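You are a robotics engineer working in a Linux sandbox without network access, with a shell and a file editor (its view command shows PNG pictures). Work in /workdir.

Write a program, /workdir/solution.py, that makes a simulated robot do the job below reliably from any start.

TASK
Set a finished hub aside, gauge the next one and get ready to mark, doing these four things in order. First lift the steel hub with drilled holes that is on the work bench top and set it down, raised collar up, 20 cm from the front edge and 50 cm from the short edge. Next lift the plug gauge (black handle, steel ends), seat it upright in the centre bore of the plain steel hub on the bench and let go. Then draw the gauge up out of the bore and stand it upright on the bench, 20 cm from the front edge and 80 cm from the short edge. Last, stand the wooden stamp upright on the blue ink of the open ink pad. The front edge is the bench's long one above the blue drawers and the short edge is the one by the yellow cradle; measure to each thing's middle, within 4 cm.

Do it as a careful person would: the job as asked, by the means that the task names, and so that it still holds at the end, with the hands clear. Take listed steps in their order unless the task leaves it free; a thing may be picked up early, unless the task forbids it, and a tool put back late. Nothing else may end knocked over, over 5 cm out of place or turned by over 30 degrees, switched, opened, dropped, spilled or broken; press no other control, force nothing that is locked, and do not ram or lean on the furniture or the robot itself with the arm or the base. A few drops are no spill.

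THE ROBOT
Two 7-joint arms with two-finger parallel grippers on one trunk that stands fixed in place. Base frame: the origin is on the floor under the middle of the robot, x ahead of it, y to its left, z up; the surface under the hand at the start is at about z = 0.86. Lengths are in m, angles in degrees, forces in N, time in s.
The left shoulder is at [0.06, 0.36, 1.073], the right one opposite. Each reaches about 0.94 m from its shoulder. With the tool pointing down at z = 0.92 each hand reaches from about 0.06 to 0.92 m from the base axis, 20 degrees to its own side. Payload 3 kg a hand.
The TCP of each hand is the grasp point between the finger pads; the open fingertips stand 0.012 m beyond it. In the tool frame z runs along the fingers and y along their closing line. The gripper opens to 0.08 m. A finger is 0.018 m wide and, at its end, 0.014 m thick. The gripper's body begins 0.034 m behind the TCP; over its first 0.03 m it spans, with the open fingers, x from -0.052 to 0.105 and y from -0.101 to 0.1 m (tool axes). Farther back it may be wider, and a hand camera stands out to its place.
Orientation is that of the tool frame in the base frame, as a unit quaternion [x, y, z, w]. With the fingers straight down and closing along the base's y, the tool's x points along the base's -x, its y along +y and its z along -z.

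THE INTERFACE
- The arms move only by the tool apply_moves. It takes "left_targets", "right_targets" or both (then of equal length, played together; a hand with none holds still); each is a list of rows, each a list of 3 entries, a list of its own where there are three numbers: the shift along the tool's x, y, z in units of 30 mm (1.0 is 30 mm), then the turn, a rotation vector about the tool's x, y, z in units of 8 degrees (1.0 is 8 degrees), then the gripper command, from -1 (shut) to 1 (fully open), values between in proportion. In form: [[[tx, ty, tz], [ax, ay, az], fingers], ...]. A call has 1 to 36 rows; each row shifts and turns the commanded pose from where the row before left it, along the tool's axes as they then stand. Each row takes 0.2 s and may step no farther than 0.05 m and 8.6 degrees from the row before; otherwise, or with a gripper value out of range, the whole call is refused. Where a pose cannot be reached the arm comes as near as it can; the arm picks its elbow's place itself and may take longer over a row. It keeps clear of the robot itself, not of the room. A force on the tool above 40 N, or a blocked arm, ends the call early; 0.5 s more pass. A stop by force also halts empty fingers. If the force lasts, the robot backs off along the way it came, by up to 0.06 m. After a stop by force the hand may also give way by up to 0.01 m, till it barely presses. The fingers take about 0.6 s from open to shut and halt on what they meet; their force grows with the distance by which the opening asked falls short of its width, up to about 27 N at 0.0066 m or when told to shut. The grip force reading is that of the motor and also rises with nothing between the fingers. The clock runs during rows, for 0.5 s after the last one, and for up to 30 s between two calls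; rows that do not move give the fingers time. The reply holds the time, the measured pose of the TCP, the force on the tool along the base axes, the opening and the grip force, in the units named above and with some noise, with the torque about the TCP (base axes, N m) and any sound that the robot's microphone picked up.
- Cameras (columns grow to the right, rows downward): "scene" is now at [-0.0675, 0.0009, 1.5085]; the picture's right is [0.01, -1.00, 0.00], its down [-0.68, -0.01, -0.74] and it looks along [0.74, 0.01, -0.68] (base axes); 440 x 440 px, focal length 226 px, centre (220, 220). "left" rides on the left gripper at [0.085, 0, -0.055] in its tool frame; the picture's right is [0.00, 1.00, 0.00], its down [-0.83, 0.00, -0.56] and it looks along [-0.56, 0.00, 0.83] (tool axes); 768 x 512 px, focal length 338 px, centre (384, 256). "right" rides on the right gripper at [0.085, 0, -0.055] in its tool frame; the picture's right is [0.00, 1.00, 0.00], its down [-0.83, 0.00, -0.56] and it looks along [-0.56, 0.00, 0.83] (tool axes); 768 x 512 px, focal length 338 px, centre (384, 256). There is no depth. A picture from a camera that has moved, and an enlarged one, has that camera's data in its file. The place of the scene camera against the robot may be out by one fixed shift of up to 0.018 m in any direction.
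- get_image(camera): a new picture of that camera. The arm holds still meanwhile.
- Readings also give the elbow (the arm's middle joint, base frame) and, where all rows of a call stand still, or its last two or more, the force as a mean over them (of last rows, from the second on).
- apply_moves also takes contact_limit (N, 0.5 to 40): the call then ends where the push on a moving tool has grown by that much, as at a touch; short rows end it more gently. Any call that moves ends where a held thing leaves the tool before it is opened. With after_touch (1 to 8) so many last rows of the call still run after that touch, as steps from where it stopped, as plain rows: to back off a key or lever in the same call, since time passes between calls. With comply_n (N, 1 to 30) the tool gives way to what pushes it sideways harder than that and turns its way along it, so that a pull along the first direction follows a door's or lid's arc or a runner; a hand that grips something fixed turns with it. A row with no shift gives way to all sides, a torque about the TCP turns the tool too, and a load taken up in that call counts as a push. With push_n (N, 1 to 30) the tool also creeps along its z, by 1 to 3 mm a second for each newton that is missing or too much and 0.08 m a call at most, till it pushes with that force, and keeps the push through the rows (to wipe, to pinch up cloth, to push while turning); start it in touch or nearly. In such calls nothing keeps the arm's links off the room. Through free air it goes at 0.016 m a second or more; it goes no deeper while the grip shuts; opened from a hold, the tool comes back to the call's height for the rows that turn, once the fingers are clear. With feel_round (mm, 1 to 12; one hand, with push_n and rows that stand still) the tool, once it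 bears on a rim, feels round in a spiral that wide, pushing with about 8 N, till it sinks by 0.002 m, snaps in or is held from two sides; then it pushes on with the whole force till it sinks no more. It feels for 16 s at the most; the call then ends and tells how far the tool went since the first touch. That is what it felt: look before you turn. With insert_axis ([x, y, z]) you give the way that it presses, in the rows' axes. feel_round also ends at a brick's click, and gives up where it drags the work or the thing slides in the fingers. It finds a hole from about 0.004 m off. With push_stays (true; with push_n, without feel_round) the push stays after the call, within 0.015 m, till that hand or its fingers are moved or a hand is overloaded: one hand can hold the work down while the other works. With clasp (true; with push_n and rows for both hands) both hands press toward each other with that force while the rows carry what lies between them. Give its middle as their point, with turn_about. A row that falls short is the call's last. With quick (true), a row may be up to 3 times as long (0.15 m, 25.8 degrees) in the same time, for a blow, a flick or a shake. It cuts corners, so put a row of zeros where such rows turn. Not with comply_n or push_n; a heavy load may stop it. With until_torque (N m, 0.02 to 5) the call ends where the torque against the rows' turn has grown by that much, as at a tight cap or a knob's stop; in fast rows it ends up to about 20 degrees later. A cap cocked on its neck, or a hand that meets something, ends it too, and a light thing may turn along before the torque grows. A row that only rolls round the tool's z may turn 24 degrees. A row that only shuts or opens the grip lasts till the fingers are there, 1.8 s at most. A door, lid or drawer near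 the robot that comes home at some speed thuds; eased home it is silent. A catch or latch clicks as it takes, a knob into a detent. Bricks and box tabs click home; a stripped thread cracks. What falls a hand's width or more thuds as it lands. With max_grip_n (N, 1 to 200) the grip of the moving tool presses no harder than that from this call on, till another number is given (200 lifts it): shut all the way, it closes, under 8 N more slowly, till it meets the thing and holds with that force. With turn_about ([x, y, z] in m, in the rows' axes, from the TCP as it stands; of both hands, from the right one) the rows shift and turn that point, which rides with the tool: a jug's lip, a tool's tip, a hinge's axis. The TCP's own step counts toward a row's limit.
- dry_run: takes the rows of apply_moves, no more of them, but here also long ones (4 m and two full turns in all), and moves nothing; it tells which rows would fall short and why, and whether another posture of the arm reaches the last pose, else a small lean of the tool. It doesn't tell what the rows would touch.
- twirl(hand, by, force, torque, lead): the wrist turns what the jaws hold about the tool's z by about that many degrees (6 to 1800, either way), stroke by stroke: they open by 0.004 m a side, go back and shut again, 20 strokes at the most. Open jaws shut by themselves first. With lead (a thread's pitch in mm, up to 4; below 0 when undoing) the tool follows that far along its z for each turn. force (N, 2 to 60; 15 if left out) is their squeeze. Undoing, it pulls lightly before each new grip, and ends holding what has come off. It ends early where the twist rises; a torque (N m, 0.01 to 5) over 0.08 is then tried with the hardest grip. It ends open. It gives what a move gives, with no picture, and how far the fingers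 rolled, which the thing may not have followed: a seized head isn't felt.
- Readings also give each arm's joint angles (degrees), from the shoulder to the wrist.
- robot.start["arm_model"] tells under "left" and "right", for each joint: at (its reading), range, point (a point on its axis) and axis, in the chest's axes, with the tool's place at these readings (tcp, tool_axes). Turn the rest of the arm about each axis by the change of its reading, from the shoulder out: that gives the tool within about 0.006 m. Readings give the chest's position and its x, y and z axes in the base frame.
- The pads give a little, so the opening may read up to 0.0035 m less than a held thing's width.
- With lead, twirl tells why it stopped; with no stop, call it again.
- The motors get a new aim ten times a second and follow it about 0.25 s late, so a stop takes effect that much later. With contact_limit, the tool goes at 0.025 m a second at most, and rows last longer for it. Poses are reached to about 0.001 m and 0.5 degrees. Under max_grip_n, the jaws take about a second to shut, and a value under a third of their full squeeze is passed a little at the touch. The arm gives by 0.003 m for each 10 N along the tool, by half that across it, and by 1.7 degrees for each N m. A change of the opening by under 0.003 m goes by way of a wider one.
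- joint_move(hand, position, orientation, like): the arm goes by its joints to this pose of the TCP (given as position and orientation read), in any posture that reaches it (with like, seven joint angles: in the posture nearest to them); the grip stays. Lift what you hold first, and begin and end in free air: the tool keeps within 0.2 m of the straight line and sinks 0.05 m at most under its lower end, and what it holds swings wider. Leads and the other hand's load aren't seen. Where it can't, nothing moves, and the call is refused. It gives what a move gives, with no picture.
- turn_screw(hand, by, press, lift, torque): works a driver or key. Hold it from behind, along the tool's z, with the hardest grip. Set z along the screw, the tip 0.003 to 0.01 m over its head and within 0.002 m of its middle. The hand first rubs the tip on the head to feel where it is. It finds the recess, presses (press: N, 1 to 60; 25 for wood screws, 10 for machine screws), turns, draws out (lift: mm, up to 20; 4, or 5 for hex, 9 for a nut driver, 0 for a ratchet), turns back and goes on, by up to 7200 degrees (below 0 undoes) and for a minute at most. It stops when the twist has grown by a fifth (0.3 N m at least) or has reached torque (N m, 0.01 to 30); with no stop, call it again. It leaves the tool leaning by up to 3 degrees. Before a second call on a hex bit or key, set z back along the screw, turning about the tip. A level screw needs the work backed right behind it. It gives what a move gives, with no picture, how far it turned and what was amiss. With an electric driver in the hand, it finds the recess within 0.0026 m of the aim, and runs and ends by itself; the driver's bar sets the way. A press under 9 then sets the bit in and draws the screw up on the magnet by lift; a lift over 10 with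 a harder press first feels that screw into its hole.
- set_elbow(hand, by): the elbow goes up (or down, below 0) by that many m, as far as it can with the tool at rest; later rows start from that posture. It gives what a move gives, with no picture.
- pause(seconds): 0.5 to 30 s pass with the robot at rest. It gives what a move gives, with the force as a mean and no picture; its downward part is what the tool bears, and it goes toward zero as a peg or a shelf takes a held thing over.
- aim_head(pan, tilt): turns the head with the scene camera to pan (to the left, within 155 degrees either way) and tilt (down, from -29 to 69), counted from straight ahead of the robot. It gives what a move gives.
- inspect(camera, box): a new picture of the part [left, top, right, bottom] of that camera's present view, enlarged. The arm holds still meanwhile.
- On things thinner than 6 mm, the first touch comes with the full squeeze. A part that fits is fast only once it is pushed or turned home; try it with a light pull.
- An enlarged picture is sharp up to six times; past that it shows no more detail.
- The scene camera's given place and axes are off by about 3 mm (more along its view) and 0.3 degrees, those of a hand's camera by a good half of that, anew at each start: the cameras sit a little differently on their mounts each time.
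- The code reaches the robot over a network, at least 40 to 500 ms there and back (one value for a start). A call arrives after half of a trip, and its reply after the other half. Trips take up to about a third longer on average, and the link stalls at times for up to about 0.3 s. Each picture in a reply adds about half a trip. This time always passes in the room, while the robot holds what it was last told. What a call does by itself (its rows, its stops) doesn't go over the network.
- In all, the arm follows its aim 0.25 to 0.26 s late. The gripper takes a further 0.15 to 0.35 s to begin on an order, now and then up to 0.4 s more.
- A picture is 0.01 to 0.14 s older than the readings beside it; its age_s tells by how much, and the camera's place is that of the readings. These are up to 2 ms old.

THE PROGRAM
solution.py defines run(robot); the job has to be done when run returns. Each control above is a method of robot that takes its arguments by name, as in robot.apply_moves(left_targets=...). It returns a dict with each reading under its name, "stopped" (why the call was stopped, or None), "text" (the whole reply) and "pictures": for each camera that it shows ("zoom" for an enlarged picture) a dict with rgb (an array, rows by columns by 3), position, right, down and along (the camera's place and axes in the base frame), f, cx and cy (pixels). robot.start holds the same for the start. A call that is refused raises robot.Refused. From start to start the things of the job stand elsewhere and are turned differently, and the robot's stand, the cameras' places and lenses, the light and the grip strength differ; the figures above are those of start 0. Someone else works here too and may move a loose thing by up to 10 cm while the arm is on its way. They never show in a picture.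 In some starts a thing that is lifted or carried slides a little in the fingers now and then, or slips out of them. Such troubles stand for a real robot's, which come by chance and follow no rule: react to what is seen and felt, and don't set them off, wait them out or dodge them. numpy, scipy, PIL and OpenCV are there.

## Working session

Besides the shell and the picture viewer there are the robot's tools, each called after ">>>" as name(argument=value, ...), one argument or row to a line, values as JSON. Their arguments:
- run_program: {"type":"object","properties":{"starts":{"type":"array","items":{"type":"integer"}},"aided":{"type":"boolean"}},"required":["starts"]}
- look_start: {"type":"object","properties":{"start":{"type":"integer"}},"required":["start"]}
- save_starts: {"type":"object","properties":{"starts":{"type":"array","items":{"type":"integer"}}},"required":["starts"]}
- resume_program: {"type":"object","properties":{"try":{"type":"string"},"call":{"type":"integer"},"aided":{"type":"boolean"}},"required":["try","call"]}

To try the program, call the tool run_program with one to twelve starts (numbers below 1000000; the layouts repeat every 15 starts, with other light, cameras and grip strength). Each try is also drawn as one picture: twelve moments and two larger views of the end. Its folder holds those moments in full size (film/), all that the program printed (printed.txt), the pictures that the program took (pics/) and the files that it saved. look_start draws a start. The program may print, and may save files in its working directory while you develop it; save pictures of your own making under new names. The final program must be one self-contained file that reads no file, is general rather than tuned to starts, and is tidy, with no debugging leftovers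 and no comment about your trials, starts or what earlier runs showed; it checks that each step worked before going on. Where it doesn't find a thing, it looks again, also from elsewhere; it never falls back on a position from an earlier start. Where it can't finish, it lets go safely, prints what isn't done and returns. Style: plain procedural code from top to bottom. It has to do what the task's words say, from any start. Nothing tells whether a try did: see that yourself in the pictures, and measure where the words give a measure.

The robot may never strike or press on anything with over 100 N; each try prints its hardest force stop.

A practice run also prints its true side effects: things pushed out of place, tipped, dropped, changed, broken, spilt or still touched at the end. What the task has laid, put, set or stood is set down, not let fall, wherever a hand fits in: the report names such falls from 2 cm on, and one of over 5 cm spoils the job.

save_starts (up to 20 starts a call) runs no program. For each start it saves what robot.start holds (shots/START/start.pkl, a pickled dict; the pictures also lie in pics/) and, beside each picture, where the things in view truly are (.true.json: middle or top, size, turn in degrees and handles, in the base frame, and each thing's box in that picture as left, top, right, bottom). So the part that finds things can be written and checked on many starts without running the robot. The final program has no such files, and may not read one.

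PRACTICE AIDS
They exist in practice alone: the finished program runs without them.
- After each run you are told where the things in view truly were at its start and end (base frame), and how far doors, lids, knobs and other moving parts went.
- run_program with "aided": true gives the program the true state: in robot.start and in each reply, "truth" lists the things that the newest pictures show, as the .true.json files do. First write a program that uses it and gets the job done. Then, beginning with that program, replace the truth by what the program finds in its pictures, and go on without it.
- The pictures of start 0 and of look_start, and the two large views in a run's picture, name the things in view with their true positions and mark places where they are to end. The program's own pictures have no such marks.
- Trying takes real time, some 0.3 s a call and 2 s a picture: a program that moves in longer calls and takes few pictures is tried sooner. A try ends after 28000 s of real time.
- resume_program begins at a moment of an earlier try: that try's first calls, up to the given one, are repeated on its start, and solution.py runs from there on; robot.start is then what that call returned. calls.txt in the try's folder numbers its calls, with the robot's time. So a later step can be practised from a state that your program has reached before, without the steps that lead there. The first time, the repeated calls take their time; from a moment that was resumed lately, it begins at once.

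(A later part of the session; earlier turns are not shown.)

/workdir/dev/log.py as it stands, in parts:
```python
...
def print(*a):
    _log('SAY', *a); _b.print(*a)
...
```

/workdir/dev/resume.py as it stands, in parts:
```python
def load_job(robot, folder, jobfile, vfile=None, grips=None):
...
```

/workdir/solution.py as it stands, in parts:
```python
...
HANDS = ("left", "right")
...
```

View /workdir/runs/033_start19/film.png

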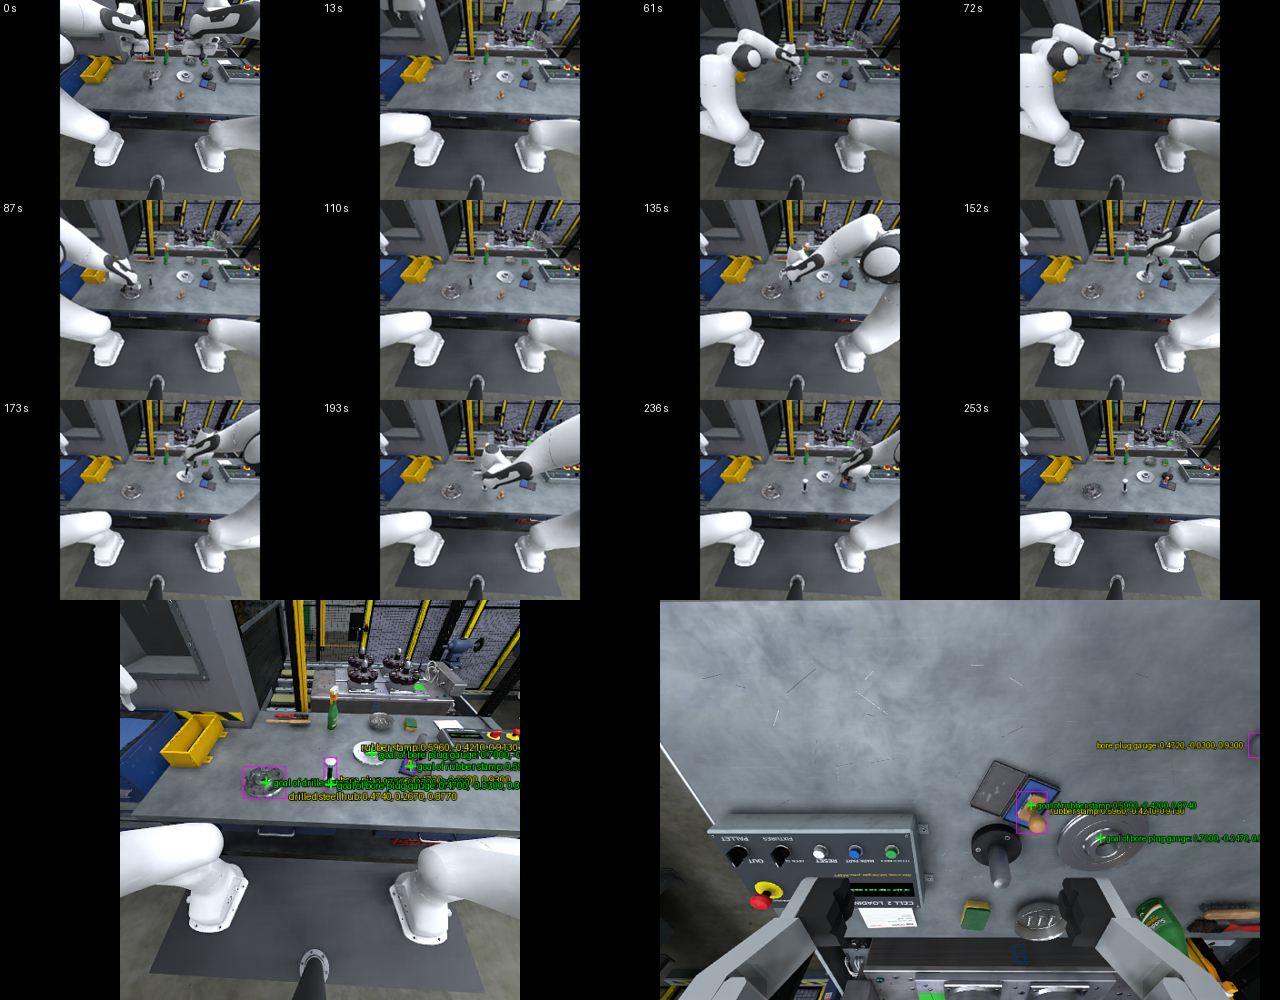

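>>> run_program(
  starts=[16,17,18,26,27,28],
  aided=true,
)

```text
start 16: the program ran to its end; ended at 242 s after 92 calls; force stops 0; side effects: none; picture: runs/034_start16/film.png
truly, at the start (base frame, m): drilled steel hub middle [0.736, 0.253, 0.877], turned -172.0 degrees; work bench top [0.79, -0.3, 0.86], turned -90.0 degrees; bore plug gauge middle [0.786, 0.044, 0.93], turned -93.0 degrees; hub bore top [0.753, -0.224, 0.86], turned 64.0 degrees; rubber stamp middle [0.555, -0.226, 0.899], turned 116.0 degrees; ink pad top [0.496, -0.422, 0.874], turned -21.0 degrees; ink pad middle [0.509, -0.388, 0.868], turned -21.0 degrees; plain steel hub middle [0.753, -0.224, 0.877], turned 104.0 degrees; left bench drawer middle [0.541, 0.2, 0.731], slid to 0.0 (shut 0.0, open 0.34)
truly, at the end (base frame, m): drilled steel hub middle [0.571, 0.271, 0.877], turned -172.0 degrees; work bench top [0.79, -0.3, 0.86], turned -90.0 degrees; bore plug gauge middle [0.57, -0.03, 0.93], turned -93.0 degrees; hub bore top [0.753, -0.224, 0.86], turned 64.0 degrees; rubber stamp middle [0.494, -0.424, 0.913], turned 159.0 degrees; ink pad top [0.496, -0.422, 0.874], turned -21.0 degrees; ink pad middle [0.509, -0.388, 0.868], turned -21.0 degrees
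truly, parts that move: left bench drawer slides from 0 (shut) to 340 (open) mm: 0 at the start, 0 to 0 on the way, 0 at the end; small spray bottle trigger turns from 0 (shut) to 20 (open) degrees: -0 at the start, -0 to -0 on the way, -0 at the end; right bench drawer slides from 0 (shut) to 340 (open) mm: 0 at the start, 0 to 0 on the way, 0 at the end
All four steps are done.

start 17: the program ran to its end; ended at 233 s after 96 calls; force stops 0; side effects: none; picture: runs/034_start17/film.png
truly, at the start (base frame, m): drilled steel hub middle [0.657, 0.223, 0.877], turned 36.0 degrees; work bench top [0.64, -0.25, 0.86], turned -90.0 degrees; bore plug gauge middle [0.888, -0.098, 0.93], turned -170.0 degrees; hub bore top [0.653, -0.14, 0.86], turned 16.0 degrees; rubber stamp middle [0.338, -0.24, 0.899], turned -26.0 degrees; ink pad top [0.356, -0.374, 0.874], turned -121.0 degrees; small spray bottle trigger middle [0.861, 0.02, 1.04], turned to -0.0 degrees (shut 0.0, open 20.0); plain steel hub middle [0.653, -0.14, 0.877], turned 56.0 degrees; ink pad middle [0.387, -0.392, 0.868], turned -121.0 degrees; small spray bottle middle [0.89, 0.01, 0.972], turned -20.0 degrees; wire brush middle [0.89, 0.27, 0.88], turned -87.0 degrees; paint brush middle [0.99, 0.27, 0.868], turned -94.0 degrees
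truly, at the end (base frame, m): drilled steel hub middle [0.42, 0.318, 0.877], turned 36.0 degrees; work bench top [0.64, -0.25, 0.86], turned -90.0 degrees; bore plug gauge middle [0.419, 0.017, 0.93], turned -170.0 degrees; hub bore top [0.653, -0.14, 0.86], turned 16.0 degrees; rubber stamp middle [0.354, -0.375, 0.913], turned 60.0 degrees; ink pad top [0.356, -0.374, 0.874], turned -121.0 degrees; feeder index button middle [0.625, -0.645, 0.93], slid to -0.0 (shut 0.0, open 0.004); ink pad middle [0.387, -0.392, 0.868], turned -121.0 degrees; mark button middle [0.625, -0.718, 0.93], slid to -0.0 (shut 0.0, open 0.004)
truly, parts that move: small spray bottle trigger turns from 0 (shut) to 20 (open) degrees: -0 at the start, -0 to -0 on the way, -0 at the end; feeder index button slides from 0 (shut) to 4 (open) mm: -0 at the start, -0 to -0 on the way, -0 at the end; mark button slides from 0 (shut) to 4 (open) mm: -0 at the start, -0 to -0 on the way, -0 at the end; left bench drawer slides from 0 (shut) to 340 (open) mm: 0 at the start, 0 to 0 on the way, 0 at the end; right bench drawer slides from 0 (shut) to 340 (open) mm: 0 at the start, 0 to 0 on the way, 0 at the end
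All four steps are done.

start 18: the program ran to its end; ended at 216 s after 93 calls; force stops 0; side effects: none; picture: runs/034_start18/film.png
truly, at the start (base frame, m): drilled steel hub middle [0.848, 0.31, 0.877], turned 163.0 degrees; work bench top [0.79, -0.25, 0.86], turned -90.0 degrees; bore plug gauge middle [0.63, 0.1, 0.93], turned 108.0 degrees; hub bore top [0.798, -0.013, 0.86], turned -37.0 degrees; rubber stamp middle [0.418, -0.103, 0.899], turned 98.0 degrees; ink pad top [0.658, -0.375, 0.874], turned 112.0 degrees; ink pad middle [0.625, -0.389, 0.868], turned 112.0 degrees; plain steel hub middle [0.798, -0.013, 0.877], turned 3.0 degrees
truly, at the end (base frame, m): drilled steel hub middle [0.574, 0.32, 0.877], turned 162.0 degrees; work bench top [0.79, -0.25, 0.86], turned -90.0 degrees; bore plug gauge middle [0.57, 0.02, 0.93], turned 109.0 degrees; hub bore top [0.798, -0.013, 0.86], turned -37.0 degrees; rubber stamp middle [0.655, -0.378, 0.913], turned 112.0 degrees; ink pad top [0.658, -0.375, 0.874], turned 112.0 degrees
truly, parts that move: small spray bottle trigger turns from 0 (shut) to 20 (open) degrees: -0 at the start, -0 to -0 on the way, -0 at the end; left bench drawer slides from 0 (shut) to 340 (open) mm: 0 at the start, 0 to 0 on the way, 0 at the end; right bench drawer slides from 0 (shut) to 340 (open) mm: 0 at the start, 0 to 0 on the way, 0 at the end; feeder index button slides from 0 (shut) to 4 (open) mm: -0 at the start, -0 to -0 on the way, -0 at the end; mark button slides from 0 (shut) to 4 (open) mm: -0 at the start, -0 to -0 on the way, -0 at the end; reset button slides from 0 (shut) to 4 (open) mm: -0 at the start, -0 to -0 on the way, -0 at the end
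All four steps are done.

start 26: the program ran to its end; ended at 793 s after 272 calls; force stops 2, the hardest at 40 N; side effects: none; picture: runs/034_start26/film.png
truly, at the start (base frame, m): drilled steel hub middle [0.691, 0.463, 0.877], turned -105.0 degrees; work bench top [0.69, -0.25, 0.86], turned -90.0 degrees; bore plug gauge middle [0.537, 0.109, 0.93], turned -15.0 degrees; hub bore top [0.762, 0.156, 0.86], turned 135.0 degrees; rubber stamp middle [0.443, -0.08, 0.899], turned -68.0 degrees; ink pad top [0.378, -0.235, 0.874], turned 172.0 degrees; ink pad middle [0.373, -0.271, 0.868], turned 172.0 degrees; small spray bottle trigger middle [0.911, 0.02, 1.04], turned to -0.0 degrees (shut 0.0, open 20.0); left bench drawer middle [0.441, 0.25, 0.731], slid to 0.0 (shut 0.0, open 0.34); plain steel hub middle [0.762, 0.156, 0.877], turned 176.0 degrees; small spray bottle middle [0.94, 0.01, 0.972], turned -20.0 degrees
truly, at the end (base frame, m): drilled steel hub middle [0.472, 0.319, 0.877], turned -104.0 degrees; work bench top [0.69, -0.25, 0.86], turned -90.0 degrees; bore plug gauge middle [0.47, 0.02, 0.93], turned -15.0 degrees; hub bore top [0.762, 0.156, 0.86], turned 136.0 degrees; rubber stamp middle [0.445, -0.068, 0.899], turned -77.0 degrees; ink pad top [0.378, -0.235, 0.874], turned 172.0 degrees; feeder index button middle [0.675, -0.645, 0.93], slid to -0.0 (shut 0.0, open 0.004)
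truly, parts that move: small spray bottle trigger turns from 0 (shut) to 20 (open) degrees: -0 at the start, -0 to -0 on the way, -0 at the end; left bench drawer slides from 0 (shut) to 340 (open) mm: 0 at the start, 0 to 0 on the way, 0 at the end; feeder index button slides from 0 (shut) to 4 (open) mm: -0 at the start, -0 to -0 on the way, -0 at the end; right bench drawer slides from 0 (shut) to 340 (open) mm: 0 at the start, 0 to 0 on the way, 0 at the end
Trying to stand the gauge on the bench: the gauge is not in the fingers
While drawing back: stopped in row 1 (left hand): the held thing left the tool; the commanded pose is now the measured one
Trying to stand the gauge on the bench: the gauge is not in the fingers
Trying to stand the stamp on the ink: the stamp is not in the fingers
Trying to stand the stamp on the ink: the stamp is not in the fingers
Trying to stand the stamp on the ink: no clear way to move the stamp
Trying to stand the stamp on the ink: stopped in row 3 (right hand): the force on the tool passed its limit at 40 N (the readings are from after the stop); the commanded pose is now the measured one
Trying to stand the stamp on the ink: stopped in row 1 (left hand): the force on the tool passed its limit at 40 N (the readings are from after the stop); the commanded pose is now the measured one
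Trying to stand the stamp on the ink: the fingers met something on their way to the stamp
Not done: stand the stamp on the ink

start 27: the program ran to its end; ended at 221 s after 92 calls; force stops 0; side effects: none; picture: runs/034_start27/film.png
truly, at the start (base frame, m): drilled steel hub middle [0.724, 0.408, 0.877], turned -34.0 degrees; work bench top [0.74, -0.3, 0.86], turned -90.0 degrees; bore plug gauge middle [0.796, 0.166, 0.93], turned 68.0 degrees; hub bore top [0.783, -0.012, 0.86], turned 62.0 degrees; rubber stamp middle [0.402, -0.105, 0.899], turned -79.0 degrees; ink pad top [0.571, -0.404, 0.874], turned 18.0 degrees; ink pad middle [0.56, -0.369, 0.868], turned 18.0 degrees; plain steel hub middle [0.783, -0.012, 0.877], turned 102.0 degrees; small spray bottle trigger middle [0.961, -0.03, 1.04], turned to -0.0 degrees (shut 0.0, open 20.0); left bench drawer middle [0.491, 0.2, 0.731], slid to 0.0 (shut 0.0, open 0.34)
truly, at the end (base frame, m): drilled steel hub middle [0.523, 0.267, 0.877], turned -34.0 degrees; work bench top [0.74, -0.3, 0.86], turned -90.0 degrees; bore plug gauge middle [0.519, -0.032, 0.93], turned 68.0 degrees; hub bore top [0.783, -0.012, 0.86], turned 62.0 degrees; rubber stamp middle [0.572, -0.401, 0.913], turned -163.0 degrees; ink pad top [0.571, -0.404, 0.874], turned 18.0 degrees
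truly, parts that move: small spray bottle trigger turns from 0 (shut) to 20 (open) degrees: -0 at the start, -0 to -0 on the way, -0 at the end; left bench drawer slides from 0 (shut) to 340 (open) mm: 0 at the start, 0 to 0 on the way, 0 at the end; right bench drawer slides from 0 (shut) to 340 (open) mm: 0 at the start, 0 to 0 on the way, 0 at the end; feeder index button slides from 0 (shut) to 4 (open) mm: -0 at the start, -0 to -0 on the way, -0 at the end; mark button slides from 0 (shut) to 4 (open) mm: -0 at the start, -0 to -0 on the way, -0 at the end
All four steps are done.

start 28: the program ran to its end; ended at 245 s after 95 calls; force stops 0; side effects: none; picture: runs/034_start28/film.png
truly, at the start (base frame, m): drilled steel hub middle [0.704, 0.16, 0.877], turned 166.0 degrees; work bench top [0.69, -0.25, 0.86], turned -90.0 degrees; bore plug gauge middle [0.606, -0.028, 0.93], turned 167.0 degrees; hub bore top [0.779, -0.257, 0.86], turned -37.0 degrees; rubber stamp middle [0.617, -0.259, 0.899], turned 105.0 degrees; ink pad top [0.362, -0.344, 0.874], turned -74.0 degrees; plain steel hub middle [0.779, -0.257, 0.877], turned 3.0 degrees; ink pad middle [0.397, -0.334, 0.868], turned -74.0 degrees; small spray bottle trigger middle [0.911, 0.02, 1.04], turned to -0.0 degrees (shut 0.0, open 20.0); bolt middle [0.98, -0.26, 0.883], turned -2.0 degrees; bolt middle [0.98, -0.29, 0.883], turned 0.0 degrees; left bench drawer middle [0.441, 0.25, 0.731], slid to 0.0 (shut 0.0, open 0.34); bolt middle [0.98, -0.32, 0.883], turned 2.0 degrees; steel parts dish middle [0.98, -0.29, 0.881], turned -90.0 degrees; wire brush middle [0.94, 0.27, 0.88], turned -87.0 degrees
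truly, at the end (base frame, m): drilled steel hub middle [0.47, 0.321, 0.877], turned 166.0 degrees; work bench top [0.69, -0.25, 0.86], turned -90.0 degrees; bore plug gauge middle [0.468, 0.019, 0.93], turned 167.0 degrees; hub bore top [0.779, -0.257, 0.86], turned -37.0 degrees; rubber stamp middle [0.362, -0.342, 0.913], turned 106.0 degrees; ink pad top [0.362, -0.344, 0.874], turned -74.0 degrees; ink pad middle [0.397, -0.334, 0.868], turned -74.0 degrees; feeder index button middle [0.675, -0.645, 0.93], slid to -0.0 (shut 0.0, open 0.004)
truly, parts that move: small spray bottle trigger turns from 0 (shut) to 20 (open) degrees: -0 at the start, -0 to -0 on the way, -0 at the end; left bench drawer slides from 0 (shut) to 340 (open) mm: 0 at the start, 0 to 0 on the way, 0 at the end; feeder index button slides from 0 (shut) to 4 (open) mm: -0 at the start, -0 to -0 on the way, -0 at the end; right bench drawer slides from 0 (shut) to 340 (open) mm: 0 at the start, 0 to 0 on the way, 0 at the end
All four steps are done.
```

```bash
cd /workdir && awk '/^PLAN gauge/{c++} c>=3' runs/034_start26/log.txt | cut -c1-175 | head -230
```

```text
PLAN gauge left cost 0.0 lean 20 cam 164 q[12 28  5 99 -4 34  2]
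   #56 t=159.4 l n=5  [ 725.8  165.4 1088.6] F[-0.6  0.2 -0.1] gap 79.9 N0  
  SEE v16 gauge [0.7619 0.1556 0.86  ] moved 0.4 score 1.62 err [-0.1 -0.4]
   #58 t=161.8 l n=5  [ 747.9  158.4 1037. ] F[-0.5 -0.4  0. ] gap 79.9 N0  
  SEE v17 gauge [0.7622 0.1557 0.86  ] moved 0.3 score 1.56 err [ 0.2 -0.3]
   #60 t=165.6 l n=10 8 [759.1 157.5 991.6] F[0.4 0.9 0.6] gap 79.9 N0  
   #61 t=167.6 l n=1  [759.  157.  991.7] F[-0.2 -0.4  0. ] gap 45.9 N40  
   #62 t=169.5 l n=6  P7.0 C [759.4 157.3 993.7] F[-0.3 -0.3 -6.1] gap 45.9 N40  
   #63 t=171.9 l n=6  P15.0 C [ 759.7  157.7 1015.1] F[ 0.3 -0.7 -5.4] gap 35.9 N0  
   #64 t=173.6 l n=0  [ 759.3  157.3 1014.6] F[-0.7 -0.9  1.4] gap 0.1 N31  
SAY Trying to stand the gauge on the bench: the gauge is not in the fingers
   #65 t=174.5 l n=14  [ 759.3  157.4 1014.6] F[ 0.3 -0.5 -0.9] gap 0.1 N31 STOP stopped in row 1 (left hand): the held thing left the tool; the commanded pose is now the meas
SAY While drawing back: stopped in row 1 (left hand): the held thing left the tool; the commanded pose is now the measured one
SURVEY {'drilled hub': ([0.471, 0.319], 1.0, 0.55), 'plain hub': ([0.761, 0.153], 1.0, 0.34), 'gauge': ([0.763, 0.156], 1.0, np.float64(1.37)), 'stamp': ([0.446, -0.08], 1.0, 
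   #78 t=221.0 r n=13  [ 381.7 -560.9 1248.3] F[-0.1  0.3 -0.8] gap 79.6 N0  
PLAN gauge left cost 0.0 lean 20 cam 164 q[  2  29  16  98 -12  35   8]
   #80 t=225.5 l n=18  [ 725.9  167.3 1091.6] F[-0.2  0.2  0.4] gap 0.1 N31  
  SEE v26 gauge [0.762  0.1556 0.86  ] moved 1.5 score 1.61 err [-0.  -0.4]
   #82 t=227.7 l n=5  [ 745.4  159.7 1037.8] F[0.2 0.8 0.3] gap 0.1 N31  
  SEE v27 gauge [0.7624 0.155  0.86  ] moved 0.7 score 1.23 err [ 0.4 -1. ]
   #84 t=229.9 l n=1  [ 745.4  159.8 1038. ] F[0.1 0.  0. ] gap 79.8 N0  
   #85 t=233.2 l n=10 8 [764.7 154.2 991.6] F[ 0.3  0.3 -0.3] gap 79.8 N0  
   #86 t=235.2 l n=1  [765.2 154.1 992. ] F[0.1 1.2 0.5] gap 46.2 N40  
   #87 t=237.1 l n=6  P7.0 C [765.3 154.4 993.7] F[-0.3  0.5 -6.7] gap 46.2 N40  
   #88 t=239.0 l n=6  P14.2 C [ 765.5  154.3 1003.8] F[-0.8  0.4 -8.3] gap 46.2 N40  
   #89 t=240.9 l n=6  P14.2 C [ 765.2  154.  1014.5] F[-0.2  0.1 -8.1] gap 46.2 N40  
   #90 t=243.0 l n=6  P14.2 C [ 764.6  154.5 1039.2] F[-0.2  0.3 -1.8] gap 0.0 N32 STOP stopped in row 6 (left hand): the held thing left the tool; the commanded pose is now t
   #91 t=244.7 l n=0  [ 764.6  154.5 1039.2] F[-0.2  0.  -0. ] gap 0.0 N30  
SAY Trying to stand the gauge on the bench: the gauge is not in the fingers
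   #92 t=248.2 l n=14  [ 729.7  164.1 1155.9] F[-0.6 -0.1 -0.2] gap 0.0 N31  
   #93 t=249.9 l n=1  [ 729.7  164.1 1155.7] F[0.  0.1 0.1] gap 80.0 N0  
   #94 t=255.0 l n=22  [ 379.6  559.9 1251.9] F[ 0.  -0.2 -0.3] gap 80.0 N0  
SURVEY {'drilled hub': ([0.472, 0.319], 1.0, 0.62), 'plain hub': ([0.762, 0.156], 1.0, 0.33), 'gauge': ([0.763, 0.155], 1.0, np.float64(1.39)), 'stamp': ([0.445, -0.08], 1.0, 
   #107 t=298.9 r n=19  [ 381.  -560.2 1249.9] F[ 0.6 -0.6  1. ] gap 79.6 N0  
PLAN gauge left cost 0.0 lean 20 cam 164 q[  1  29  17  98 -13  35   8]
   #109 t=303.8 l n=20  [ 727.7  164.5 1093.5] F[-0.8 -0.2  0.1] gap 80.0 N0  
  SEE v36 gauge [0.7615 0.1558 0.86  ] moved 1.6 score 1.62 err [-0.5 -0.2]
   #111 t=306.0 l n=5  [ 746.3  160.4 1036.9] F[ 0.   0.  -0.6] gap 80.0 N0  
  SEE v37 gauge [0.7623 0.1552 0.86  ] moved 1.0 score 1.28 err [ 0.3 -0.8]
   #113 t=309.8 l n=10 8 [761.  156.4 990.3] F[-0.5 -0.1  0.6] gap 80.0 N0  
   #114 t=311.6 l n=1  [760.9 156.3 990.4] F[-0.   0.1 -0.4] gap 46.0 N40  
   #115 t=313.5 l n=6  P7.0 C [761.3 156.2 991.7] F[-0.2 -0.3 -6.9] gap 46.0 N40  
   #116 t=315.4 l n=6  P15.0 C [ 761.2  156.2 1003.1] F[-0.6 -0.1 -7.7] gap 46.0 N40  
   #117 t=317.2 l n=6  P15.0 C [ 761.8  155.9 1014.6] F[-0.2  0.3 -7.9] gap 46.0 N40  
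   #118 t=319.1 l n=6  P15.0 C [ 761.   156.6 1027.3] F[-0.2  0.2 -7.8] gap 46.0 N40  
   #119 t=320.4 l n=3  [ 760.1  156.7 1038.6] F[-0.1 -0.6 -7.7] gap 46.0 N40  
   #121 t=325.8 l n=21  [ 468.5   19.9 1017.5] F[-0.9 -1.  -8.6] gap 46.0 N40  
      TRUTH bore plug gauge ([0.762, 0.156, 0.93], -14.0, 0) -> ([0.469, 0.019, 0.957], -14.0, 0)
  HELD v38 gauge shift [-0.5 -0.2  0.2] tilt 0.3 err [-0.2  0.   0.9] ([0.469, 0.019, 0.957], -14.0, 0)
   #123 t=328.4 l n=2  [ 468.6   20.9 1017.1] F[ 0.2 -0.1 -7.4] gap 46.0 N40  
   #124 t=331.1 l n=15 5 [469.5  20.5 990.6] F[ 0.   1.  -7.3] gap 46.0 N40 TOUCH10 
   #125 t=332.4 l n=1  [469.7  21.1 991.3] F[-0.   0.  -1.4] gap 80.0 N0  
   #126 t=333.5 l n=2  [469.7  21.1 991. ] F[-0.1 -0.4 -0.3] gap 80.0 N0  
   #127 t=337.0 l n=14  [ 433.9   30.9 1107. ] F[-0.2  0.1  0.5] gap 80.0 N0  
      TRUTH bore plug gauge ([0.469, 0.019, 0.957], -14.0, 0) -> ([0.47, 0.02, 0.93], -14.0, 0)
  SEE v39 gauge [0.4697 0.0193 0.86  ] moved 0.8 score 1.66 err [-0.3 -0.7]
   #129 t=344.4 l n=23  [ 379.6  561.3 1247.8] F[-0.6  0.9  1.1] gap 80.0 N0  
PLAN stamp right cost 2.2 lean 15 cam -84 q[ 51   1 -16 145  28  30 -85]
   #131 t=351.5 r n=30  [ 448.8 -105.  1018. ] F[0.8 0.  0.4] gap 79.6 N0  
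  SEE v40 stamp [ 0.4432 -0.0791  0.86  ] moved 1.7 score 1.02 err [0.2 0.9]
   #133 t=353.9 r n=5  [445.7 -92.5 961.4] F[ 0.3 -0.4 -0.2] gap 79.6 N0  
  SEE v41 stamp [ 0.4434 -0.0794  0.86  ] moved 0.3 score 0.99 err [0.4 0.6]
   #135 t=358.0 r n=9 8 [443.2 -77.5 920.1] F[-0.1 -0.5 -0.3] gap 79.6 N0  
   #136 t=359.5 r n=1  [443.3 -77.7 920.2] F[-0.  -0.3 -0.1] gap 30.3 N40  
   #138 t=363.1 r n=21  [ 412.5 -150.7  953.1] F[ 0.  -0.9 -0.2] gap 0.1 N31 STOP stopped in row 13 (right hand): the held thing left the tool; the commanded pose is now the m
   #139 t=364.8 r n=0  [ 412.4 -149.4  953.1] F[ 0.2 -0.2  0.1] gap 0.1 N31  
SAY Trying to stand the stamp on the ink: the stamp is not in the fingers
   #140 t=368.1 r n=13  [ 426.2 -172.9 1065.7] F[0.1 0.  0. ] gap 0.1 N31  
   #141 t=369.8 r n=1  [ 426.2 -172.9 1065.5] F[-0.2 -0.  -0.1] gap 80.1 N0  
   #142 t=377.1 r n=33  [ 376.3 -559.  1250.4] F[ 0.3 -0.1  0.3] gap 80.1 N0  
      TRUTH rubber stamp ([0.443, -0.08, 0.899], -68.0, 0) -> ([0.431, -0.099, 0.899], -71.0, 0)
SURVEY {'drilled hub': ([0.472, 0.319], 1.0, 0.6), 'plain hub': ([0.761, 0.154], 1.0, 0.43), 'stamp': ([0.433, -0.099], 1.0, 1.02), 'ink': ([0.382, -0.233], 1.0, 0.75)} [0.27 
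   #155 t=422.3 r n=16  [ 376.6 -558.9 1249.8] F[ 0.1 -0.5 -0.1] gap 80.1 N0  
PLAN stamp left cost 0.6 lean 15 cam 129 q[ 31  16  19 129 -12  22   9]
   #157 t=428.2 l n=25  [ 415.4  -79.3 1018.7] F[-0.2  0.  -0.7] gap 80.0 N0  
  SEE v50 stamp [ 0.432  -0.1014  0.86  ] moved 2.4 score 1.03 err [ 1.  -2.4]
   #159 t=430.9 l n=5  [424.8 -92.8 962.1] F[0.3 0.9 0.4] gap 80.0 N0  
  SEE v51 stamp [ 0.4324 -0.1014  0.86  ] moved 0.4 score 1.02 err [ 1.4 -2.4]
   #161 t=435.4 l n=9 8 [ 432.8 -100.1  918.5] F[-0.5 -0.3 -0.6] gap 80.0 N0  
   #162 t=436.8 l n=1  [ 432.8 -100.   918.7] F[-0.2 -0.2 -0.2] gap 29.7 N40  
   #164 t=440.5 l n=22  [ 408.8 -159.9  949.6] F[-0.4 -0.8  0.5] gap 0.0 N29 STOP stopped in row 13 (left hand): the held thing left the tool; the commanded pose is now the me
   #165 t=442.2 l n=0  [ 409.9 -158.4  949.8] F[ 0.1 -0.1 -0.1] gap 0.0 N29  
SAY Trying to stand the stamp on the ink: the stamp is not in the fingers
   #166 t=445.5 l n=13  [ 385.7 -148.7 1062.9] F[ 0.2  0.  -0.4] gap 0.0 N29  
   #167 t=446.9 l n=1  [ 385.7 -148.6 1062.7] F[0.1 0.2 0.1] gap 79.6 N0  
   #168 t=453.9 l n=31  [ 382.4  561.3 1250.1] F[-0.2 -0.1 -0.3] gap 79.6 N0  
      TRUTH rubber stamp ([0.431, -0.099, 0.899], -71.0, 0) -> ([0.484, -0.101, 0.876], -63.0, 89)
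SURVEY {'drilled hub': ([0.471, 0.319], 1.0, 0.51), 'plain hub': ([0.761, 0.154], 1.0, 0.45), 'gauge': ([0.471, 0.019], 1.0, np.float64(1.45)), 'ink': ([0.378, -0.234], 1.0, 0
PLAN stamp None
SAY Trying to stand the stamp on the ink: no clear way to move the stamp
   #193 t=525.4 l n=11  [ 381.6  561.9 1247.9] F[ 1.1 -1.1 -0.1] gap 79.6 N0  
   #194 t=529.9 r n=19  [ 376.9 -559.2 1248.5] F[-0.8 -0.5  0.2] gap 80.1 N0  
SURVEY {'drilled hub': ([0.472, 0.319], 1.0, 0.6), 'plain hub': ([0.761, 0.154], 1.0, 0.44), 'gauge': ([0.709, -0.708], 0.2, np.float64(0.84)), 'stamp': ([0.483, -0.11], 1.0, 
   #207 t=575.3 r n=16  [ 378.6 -558.6 1249.3] F[ 0.6  1.2 -0.8] gap 80.1 N0  
PLAN stamp left cost 0.5 lean 15 cam 132 q[ 43  20   5 120  -4  24   2]
   #209 t=581.2 l n=25  [ 470.2  -89.7 1015.3] F[-0.4  0.1 -0.3] gap 79.6 N0  
  SEE v76 stamp [ 0.4493 -0.1227  0.874 ] moved 36.1 score 0.72 err [-34.7 -21.7]
   #211 t=583.1 l n=2  [ 470.2  -89.6 1015.4] F[-0.4 -0.4 -0.1] gap 79.6 N0  
   #212 t=592.9 l n=30  [ 383.5  561.3 1249.4] F[ 0.6 -0.1  0.3] gap 79.6 N0  
PLAN stamp right cost 13.4 lean 20 cam 29 q[  34   21   -3  118    2   61 -179]
   #214 t=601.0 r n=36  [ 509.7 -145.1 1163.6] F[ 0.7 -0.4 -0.8] gap 80.1 N0  
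   #215 t=605.7 r n=20  [532.1 -74.3 978.5] F[-0.7  0.4  0.5] gap 80.1 N0  
  SEE v77 stamp [ 0.447  -0.1203  0.874 ] moved 3.3 score 0.86 err [-37.  -19.3]
   #217 t=608.2 r n=6  [529.2 -77.8 965. ] F[ 0.7 -0.3  1.3] gap 80.1 N0 STOP stopped in row 3 (right hand): the force on the tool passed its limit at 40 N (the readings are f
SAY Trying to stand the stamp on the ink: stopped in row 3 (right hand): the force on the tool passed its limit at 40 N (the readings are from after the stop); the commanded p
   #218 t=611.7 r n=14  [ 562.3  -59.9 1080.3] F[-0.1 -0.4  0. ] gap 80.1 N0  
   #219 t=619.7 r n=36  [ 415.4 -464.1 1230.2] F[ 0.  -0.6 -0.3] gap 80.1 N0  
   #220 t=623.4 r n=15  [ 381.8 -560.2 1250.8] F[ 0.5 -0.5 -0.7] gap 80.1 N0  
SURVEY {'drilled hub': ([0.471, 0.319], 1.0, 0.52), 'plain hub': ([0.761, 0.153], 1.0, 0.45), 'gauge': ([0.471, 0.019], 1.0, np.float64(1.45)), 'stamp': ([0.45, -0.123], 0.0, 
   #233 t=667.6 r n=13  [ 380.8 -560.5 1251.4] F[-0.4 -0.6 -0.8] gap 80.1 N0  
PLAN stamp left cost 59.2 lean 50 cam -150 q[29 43  7 89 40 78 45]
   #235 t=674.5 l n=30  [602.2 -35.5 969.8] F[-0.6 -0.2 -0.5] gap 79.6 N0  
  SEE v86 stamp [ 0.4482 -0.1189  0.874 ] moved 4.7 score 0.80 err [-35.8 -17.9]
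   #237 t=677.6 l n=7  [545.3 -66.9 920.9] F[ 0.  -0.4  0. ] gap 79.6 N0  
  SEE v87 stamp [ 0.4481 -0.1188  0.874 ] moved 0.2 score 0.79 err [-35.9 -17.8]
   #239 t=682.8 l n=13 8 [501.  -90.9 878.9] F[ 3.1 -0.9  4.6] gap 79.6 N0  
   #240 t=684.4 l n=1  [500.2 -91.1 878.9] F[1.9 0.1 2.7] gap 29.8 N40  
   #241 t=692.3 l n=36  [440.  -99.4 928.6] F[-1.3  2.   2.4] gap 29.5 N40  
   #242 t=693.1 l n=4  [ 440.6 -102.   930.7] F[-1.4 -1.3  1.2] gap 29.5 N41 STOP stopped in row 1 (left hand): the force on the tool passed its limit at 40 N (the readings ar
SAY Trying to stand the stamp on the ink: stopped in row 1 (left hand): the force on the tool passed its limit at 40 N (the readings are from after the stop); the commanded po
   #244 t=699.7 l n=26  [444.8 -71.8 944.8] F[-0.3  0.2 -1.7] gap 29.4 N40  
   #245 t=701.0 l n=3  [439.8 -71.2 945.5] F[0.3 0.7 0. ] gap 29.4 N40  
   #246 t=703.7 l n=15 3 [439.8 -70.5 920.8] F[ 0.2 -0.4  0.5] gap 29.4 N40 TOUCH10 
   #247 t=705.4 l n=1  [440.6 -70.2 920.8] F[-0.2 -0.   0.2] gap 79.7 N0  
   #248 t=706.5 l n=2  [440.6 -70.2 920.8] F[-0.1  0.1  0.1] gap 79.7 N0  
   #249 t=710.4 l n=16  [ 359.4  -88.9 1042.6] F[-0.6 -0.4  0.6] gap 79.7 N0  
   #250 t=716.9 l n=29  [ 380.7  561.5 1249.1] F[ 0.2 -0.9  0.5] gap 79.7 N0  
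   JM left 724.1 [0.3799, 0.5599, 1.2503] [2.3, -36.1, -23.9, 123.0, -14.0, 90.5, -17.3] t: 724.1
left_position: [0.3799, 0.5599, 1.2503]
left_orientation: [-0.002, 1.0, 0.002, 0.0]
left_wrist_force: [0.1, -0.2, 0.0]
left_moment: [-0.01, 0
      TRUTH rubber stamp ([0.484, -0.101, 0.876], -63.0, 89) -> ([0.445, -0.068, 0.899], -77.0, 0)
SURVEY {'drilled hub': ([0.472, 0.319], 1.0, 0.61), 'plain hub': ([0.762, 0.156], 1.0, 0.43), 'stamp': ([0.447, -0.068], 1.0, 1.03), 'ink': ([0.381, -0.234], 1.0, 0.75)} [0.27
   #264 t=770.2 r n=19  [ 381.3 -560.9 1251. ] F[ 0.  -0.4 -1.5] gap 80.1 N0  
PLAN stamp left cost 0.8 lean 15 cam 117 q[ 36  13  11 132   4  21 -20]
   #266 t=776.6 l n=27  [ 433.2  -46.1 1020.1] F[ 0.3 -0.7  0.5] gap 79.7 N0  
  SEE v96 stamp [ 0.4452 -0.0708  0.86  ] moved 2.9 score 1.02 err [ 0.2 -2.8]
   #268 t=779.3 l n=5  [439.9 -61.8 962.7] F[-0.7 -0.6 -0.6] gap 79.7 N0  
  SEE v97 stamp [ 0.4459 -0.0711  0.86  ] moved 0.8 score 1.01 err [ 0.9 -3.1]
   #270 t=783.2 l n=9 8 [444.2 -68.3 924.6] F[0.3 0.1 0.8] gap 79.7 N0 TOUCH8 
SAY Trying to stand the stamp on the ink: the fingers met something on their way to the stamp
   #271 t=786.4 l n=13  [ 432.9  -45.2 1037.6] F[ 0.   0.2 -0.8] gap 79.7 N0  
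   #272 t=792.7 l n=28  [ 376.2  559.9 1250.7] F[-0.2 -0.2  0.1] gap 79.7 N0  
SAY Not done: stand the stamp on the ink
CPU 381
END t 792.7 calls 272 pics 97
```

View /workdir/runs/034_start26/film.png

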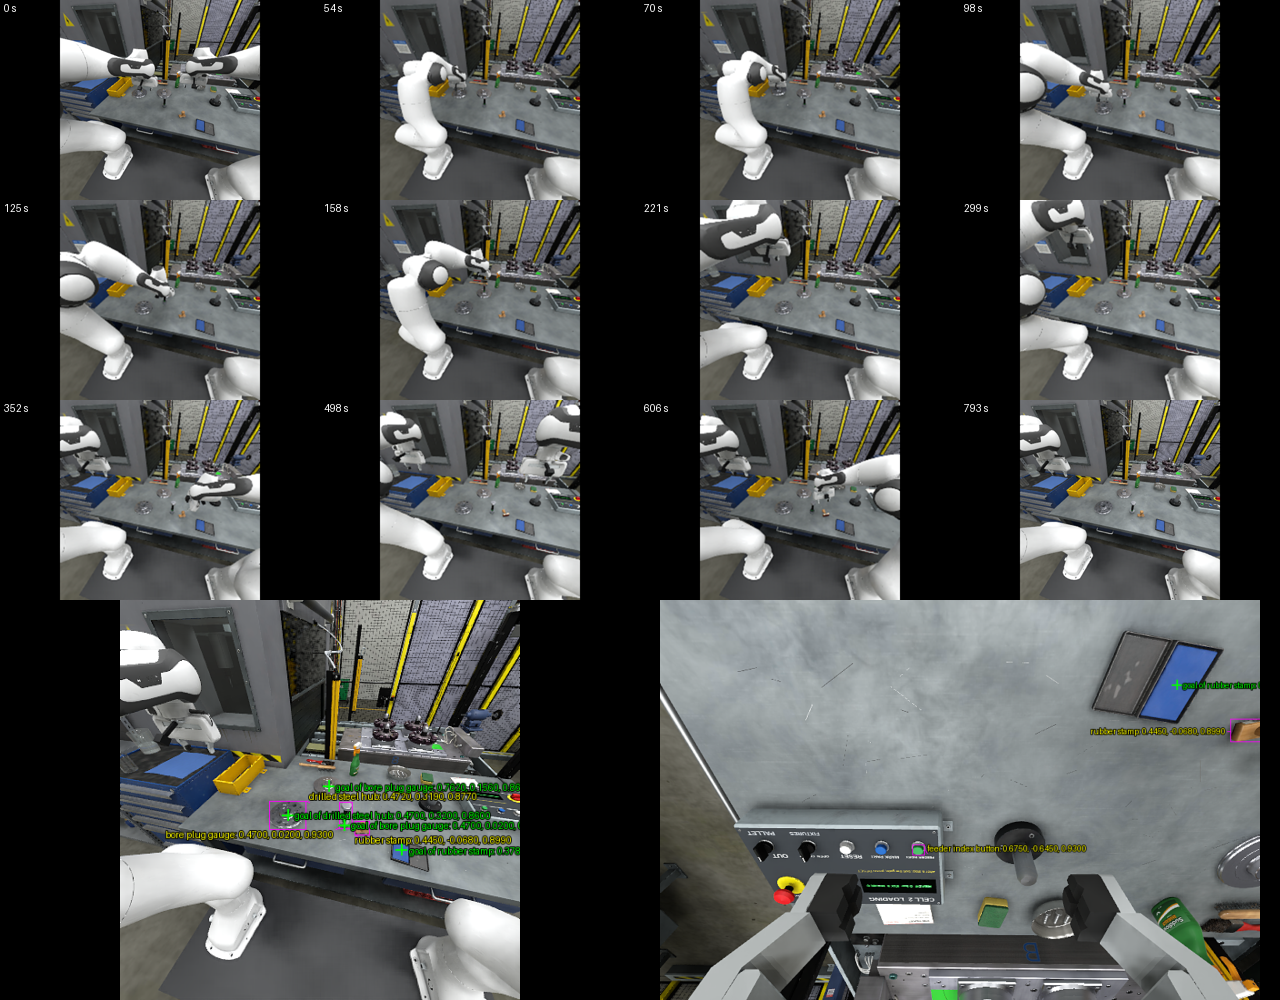

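```bash
cd /workdir && ls runs/034_start26 | tr '\n' ' '; sed -n '214,218p;239,243p' runs/034_start26/calls.txt | cut -c1-300; cat dev/resume.py; python3 - <<'E'
import pickle
st=pickle.load(open('/workdir/shots/11/start.pkl','rb')); print(st['arm_model']['right']['range'])
E
```

```text
calls.txt film film.png job08.pkl job25.pkl job35.pkl job49.pkl job67.pkl job75.pkl job85.pkl job95.pkl log.txt pics printed.txt solution.py v09.pkl v10.pkl v11.pkl v12.pkl v13.pkl v14.pkl v15.pkl v16.pkl v17.pkl v18.pkl v19.pkl v20.pkl v21.pkl v22.pkl v23.pkl v24.pkl v25.pkl v26.pkl v27.pkl v28.pkl v29.pkl v30.pkl v31.pkl v32.pkl v33.pkl v34.pkl v35.pkl v36.pkl v37.pkl v38.pkl v39.pkl v40.pkl v41.pkl v42.pkl v43.pkl v44.pkl v45.pkl v46.pkl v47.pkl v48.pkl v49.pkl v50.pkl v51.pkl v52.pkl v53.pkl v54.pkl v55.pkl v56.pkl v57.pkl v58.pkl v59.pkl v60.pkl v61.pkl v62.pkl v63.pkl v64.pkl v65.pkl v66.pkl v67.pkl v68.pkl v69.pkl v70.pkl v71.pkl v72.pkl v73.pkl v74.pkl v75.pkl v76.pkl v77.pkl v78.pkl v79.pkl v80.pkl v81.pkl v82.pkl v83.pkl v84.pkl v85.pkl v86.pkl v87.pkl v88.pkl v89.pkl v90.pkl v91.pkl v92.pkl v93.pkl v94.pkl v95.pkl v96.pkl v97.pkl 214 601.0 s apply_moves
215 605.7 s apply_moves
216 605.9 s get_image
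217 608.2 s apply_moves
218 611.7 s apply_moves
239 682.8 s apply_moves
240 684.4 s apply_moves
241 692.3 s apply_moves
242 693.1 s apply_moves
243 693.8 s dry_run

def load_job(robot, folder, jobfile, vfile=None, grips=None):
    np.set_printoptions(suppress=True, precision=2, linewidth=200)
    job = _pk.load(open(f'/workdir/runs/{folder}/{jobfile}.pkl', 'rb'))
    spy = _Spy(robot); job.update(robot=spy, reading=robot.start); _JOB[:] = [job]
    if vfile:
        d = _pk.load(open(f'/workdir/runs/{folder}/{vfile}.pkl', 'rb')); job.update(held=d['held'], things=d['things'])
    if 'left_position' not in robot.start: job['reading'] = robot.pause(seconds=0.5)
    job.setdefault('handled', {'gauge', 'stamp'})
    job['aim'] = {h: measured(job, h) for h in HANDS}
    job['grip'] = dict(dict.fromkeys(HANDS, OPEN), **(grips or {}))
    return job
[[-164.0, 164.0], [-99.0, 99.0], [-164.0, 164.0], [6.0, 174.0], [-164.0, 164.0], [-33.0, 179.0], [-209.0, 119.0]]
```

```bash
cd /workdir && cat > dev/exp12.py <<'E'

def run(robot):
    job = load_job(robot, '034_start26', 'job75')
    for h in HANDS: print(h, job['reading'][h+'_position'], job['reading'][h+'_orientation'], job['reading'][h+'_joint angles'], job['reading'][h+'_elbow'])
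    robot.aim_head(pan=-5, tilt=45)
    robot.inspect(camera='scene', box=[120, 110, 320, 310])
    robot.get_image(camera='left'); robot.get_image(camera='right')
E
cat src/p*.py dev/log.py dev/resume.py dev/exp12.py > solution.py
```

```text
(no output)
```

>>> resume_program(
  try="034_start26",
  call=217,
  aided=true,
)

```text
start 26: the program ran to its end; ended at 610 s after 4 calls; force stops 0; side effects: plug gauge is still touched; picture: runs/035_start26/film.png
truly, at the start (base frame, m): drilled steel hub middle [0.691, 0.463, 0.877], turned -105.0 degrees; work bench top [0.69, -0.25, 0.86], turned -90.0 degrees; bore plug gauge middle [0.537, 0.109, 0.93], turned -15.0 degrees; hub bore top [0.762, 0.156, 0.86], turned 135.0 degrees; rubber stamp middle [0.443, -0.08, 0.899], turned -68.0 degrees; ink pad top [0.378, -0.235, 0.874], turned 172.0 degrees; ink pad middle [0.373, -0.271, 0.868], turned 172.0 degrees; small spray bottle trigger middle [0.911, 0.02, 1.04], turned to -0.0 degrees (shut 0.0, open 20.0); left bench drawer middle [0.441, 0.25, 0.731], slid to 0.0 (shut 0.0, open 0.34); plain steel hub middle [0.762, 0.156, 0.877], turned 176.0 degrees; small spray bottle middle [0.94, 0.01, 0.972], turned -20.0 degrees
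truly, at the end (base frame, m): drilled steel hub middle [0.471, 0.319, 0.877], turned -104.0 degrees; work bench top [0.69, -0.25, 0.86], turned -90.0 degrees; bore plug gauge middle [0.467, 0.025, 0.931], turned -12.0 degrees; hub bore top [0.762, 0.156, 0.86], turned 136.0 degrees; rubber stamp middle [0.403, -0.114, 0.899], turned -52.0 degrees; ink pad top [0.378, -0.235, 0.874], turned 172.0 degrees; ink pad middle [0.373, -0.271, 0.868], turned 172.0 degrees; plain steel hub middle [0.762, 0.156, 0.877], turned 176.0 degrees; left bench drawer middle [0.441, 0.25, 0.731], slid to 0.0 (shut 0.0, open 0.34); small spray bottle trigger middle [0.911, 0.02, 1.04], turned to -0.0 degrees (shut 0.0, open 20.0); right bench drawer middle [0.441, -0.47, 0.731], slid to 0.0 (shut 0.0, open 0.34); small spray bottle middle [0.94, 0.01, 0.972], turned -20.0 degrees
truly, parts that move: small spray bottle trigger turns from 0 (shut) to 20 (open) degrees: -0 at the start, -0 to -0 on the way, -0 at the end; left bench drawer slides from 0 (shut) to 340 (open) mm: 0 at the start, 0 to 0 on the way, 0 at the end; right bench drawer slides from 0 (shut) to 340 (open) mm: 0 at the start, 0 to 0 on the way, 0 at the end
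left [0.2847, 0.5412, 1.2516] [-0.059, 0.998, -0.003, 0.004] [13.7, -58.4, -27.9, 131.5, -23.7, 102.2, -0.4] [-0.1551, 0.4513, 1.3004]
right [0.5134, -0.0849, 0.917] [0.952, 0.25, -0.174, 0.046] [30.6, 19.6, 0.5, 113.3, 0.5, 67.8, -178.6] [0.2171, -0.265, 1.341]
```

>>> resume_program(
  try="034_start26",
  call=242,
  aided=true,
)

```text
start 26: the program ran to its end; ended at 693 s after 4 calls; force stops 0; side effects: none; picture: runs/036_start26/film.png
truly, at the start (base frame, m): drilled steel hub middle [0.691, 0.463, 0.877], turned -105.0 degrees; work bench top [0.69, -0.25, 0.86], turned -90.0 degrees; bore plug gauge middle [0.537, 0.109, 0.93], turned -15.0 degrees; hub bore top [0.762, 0.156, 0.86], turned 135.0 degrees; rubber stamp middle [0.443, -0.08, 0.899], turned -68.0 degrees; ink pad top [0.378, -0.235, 0.874], turned 172.0 degrees; ink pad middle [0.373, -0.271, 0.868], turned 172.0 degrees; small spray bottle trigger middle [0.911, 0.02, 1.04], turned to -0.0 degrees (shut 0.0, open 20.0); left bench drawer middle [0.441, 0.25, 0.731], slid to 0.0 (shut 0.0, open 0.34); plain steel hub middle [0.762, 0.156, 0.877], turned 176.0 degrees; small spray bottle middle [0.94, 0.01, 0.972], turned -20.0 degrees
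truly, at the end (base frame, m): drilled steel hub middle [0.471, 0.319, 0.877], turned -104.0 degrees; work bench top [0.69, -0.25, 0.86], turned -90.0 degrees; rubber stamp middle [0.403, -0.114, 0.899], turned -52.0 degrees; ink pad top [0.378, -0.235, 0.874], turned 172.0 degrees; ink pad middle [0.373, -0.271, 0.868], turned 172.0 degrees; plain steel hub middle [0.762, 0.156, 0.877], turned 176.0 degrees; left bench drawer middle [0.441, 0.25, 0.731], slid to 0.0 (shut 0.0, open 0.34); feeder index button middle [0.675, -0.645, 0.93], slid to -0.0 (shut 0.0, open 0.004); mark button middle [0.675, -0.718, 0.93], slid to -0.0 (shut 0.0, open 0.004)
truly, parts that move: small spray bottle trigger turns from 0 (shut) to 20 (open) degrees: -0 at the start, -0 to -0 on the way, -0 at the end; left bench drawer slides from 0 (shut) to 340 (open) mm: 0 at the start, 0 to 0 on the way, 0 at the end; right bench drawer slides from 0 (shut) to 340 (open) mm: 0 at the start, 0 to 0 on the way, 0 at the end; feeder index button slides from 0 (shut) to 4 (open) mm: -0 at the start, -0 to -0 on the way, -0 at the end; mark button slides from 0 (shut) to 4 (open) mm: -0 at the start, -0 to -0 on the way, -0 at the end
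left [0.4611, -0.0785, 0.9642] [0.494, 0.806, -0.167, 0.281] [-5.1, 16.5, 52.9, 139.7, 8.5, -6.6, -29.3] [0.2029, 0.3063, 1.3614]
right [0.3736, -0.5687, 1.2078] [-0.007, 1.0, -0.005, -0.007] [-15.5, -33.9, -13.3, 130.1, -8.3, 83.6, -26.4] [-0.0519, -0.348, 1.378]
```

```bash
cd /workdir && ls runs/036_start26/pics/ | grep png; python3 - <<'E'
import cv2,glob,numpy as np
fs=sorted(glob.glob('/workdir/runs/036_start26/pics/*.png')); ims=[cv2.imread(f) for f in fs if 'zoom' in f or 'left' in f]
ims=[cv2.resize(i,(int(i.shape[1]*480/i.shape[0]),480)) for i in ims][-2:]
cv2.imwrite('/workdir/dev/a.png',np.hstack(ims))
E
```

```text
282_zoom.png
283_left.png
284_right.png
```

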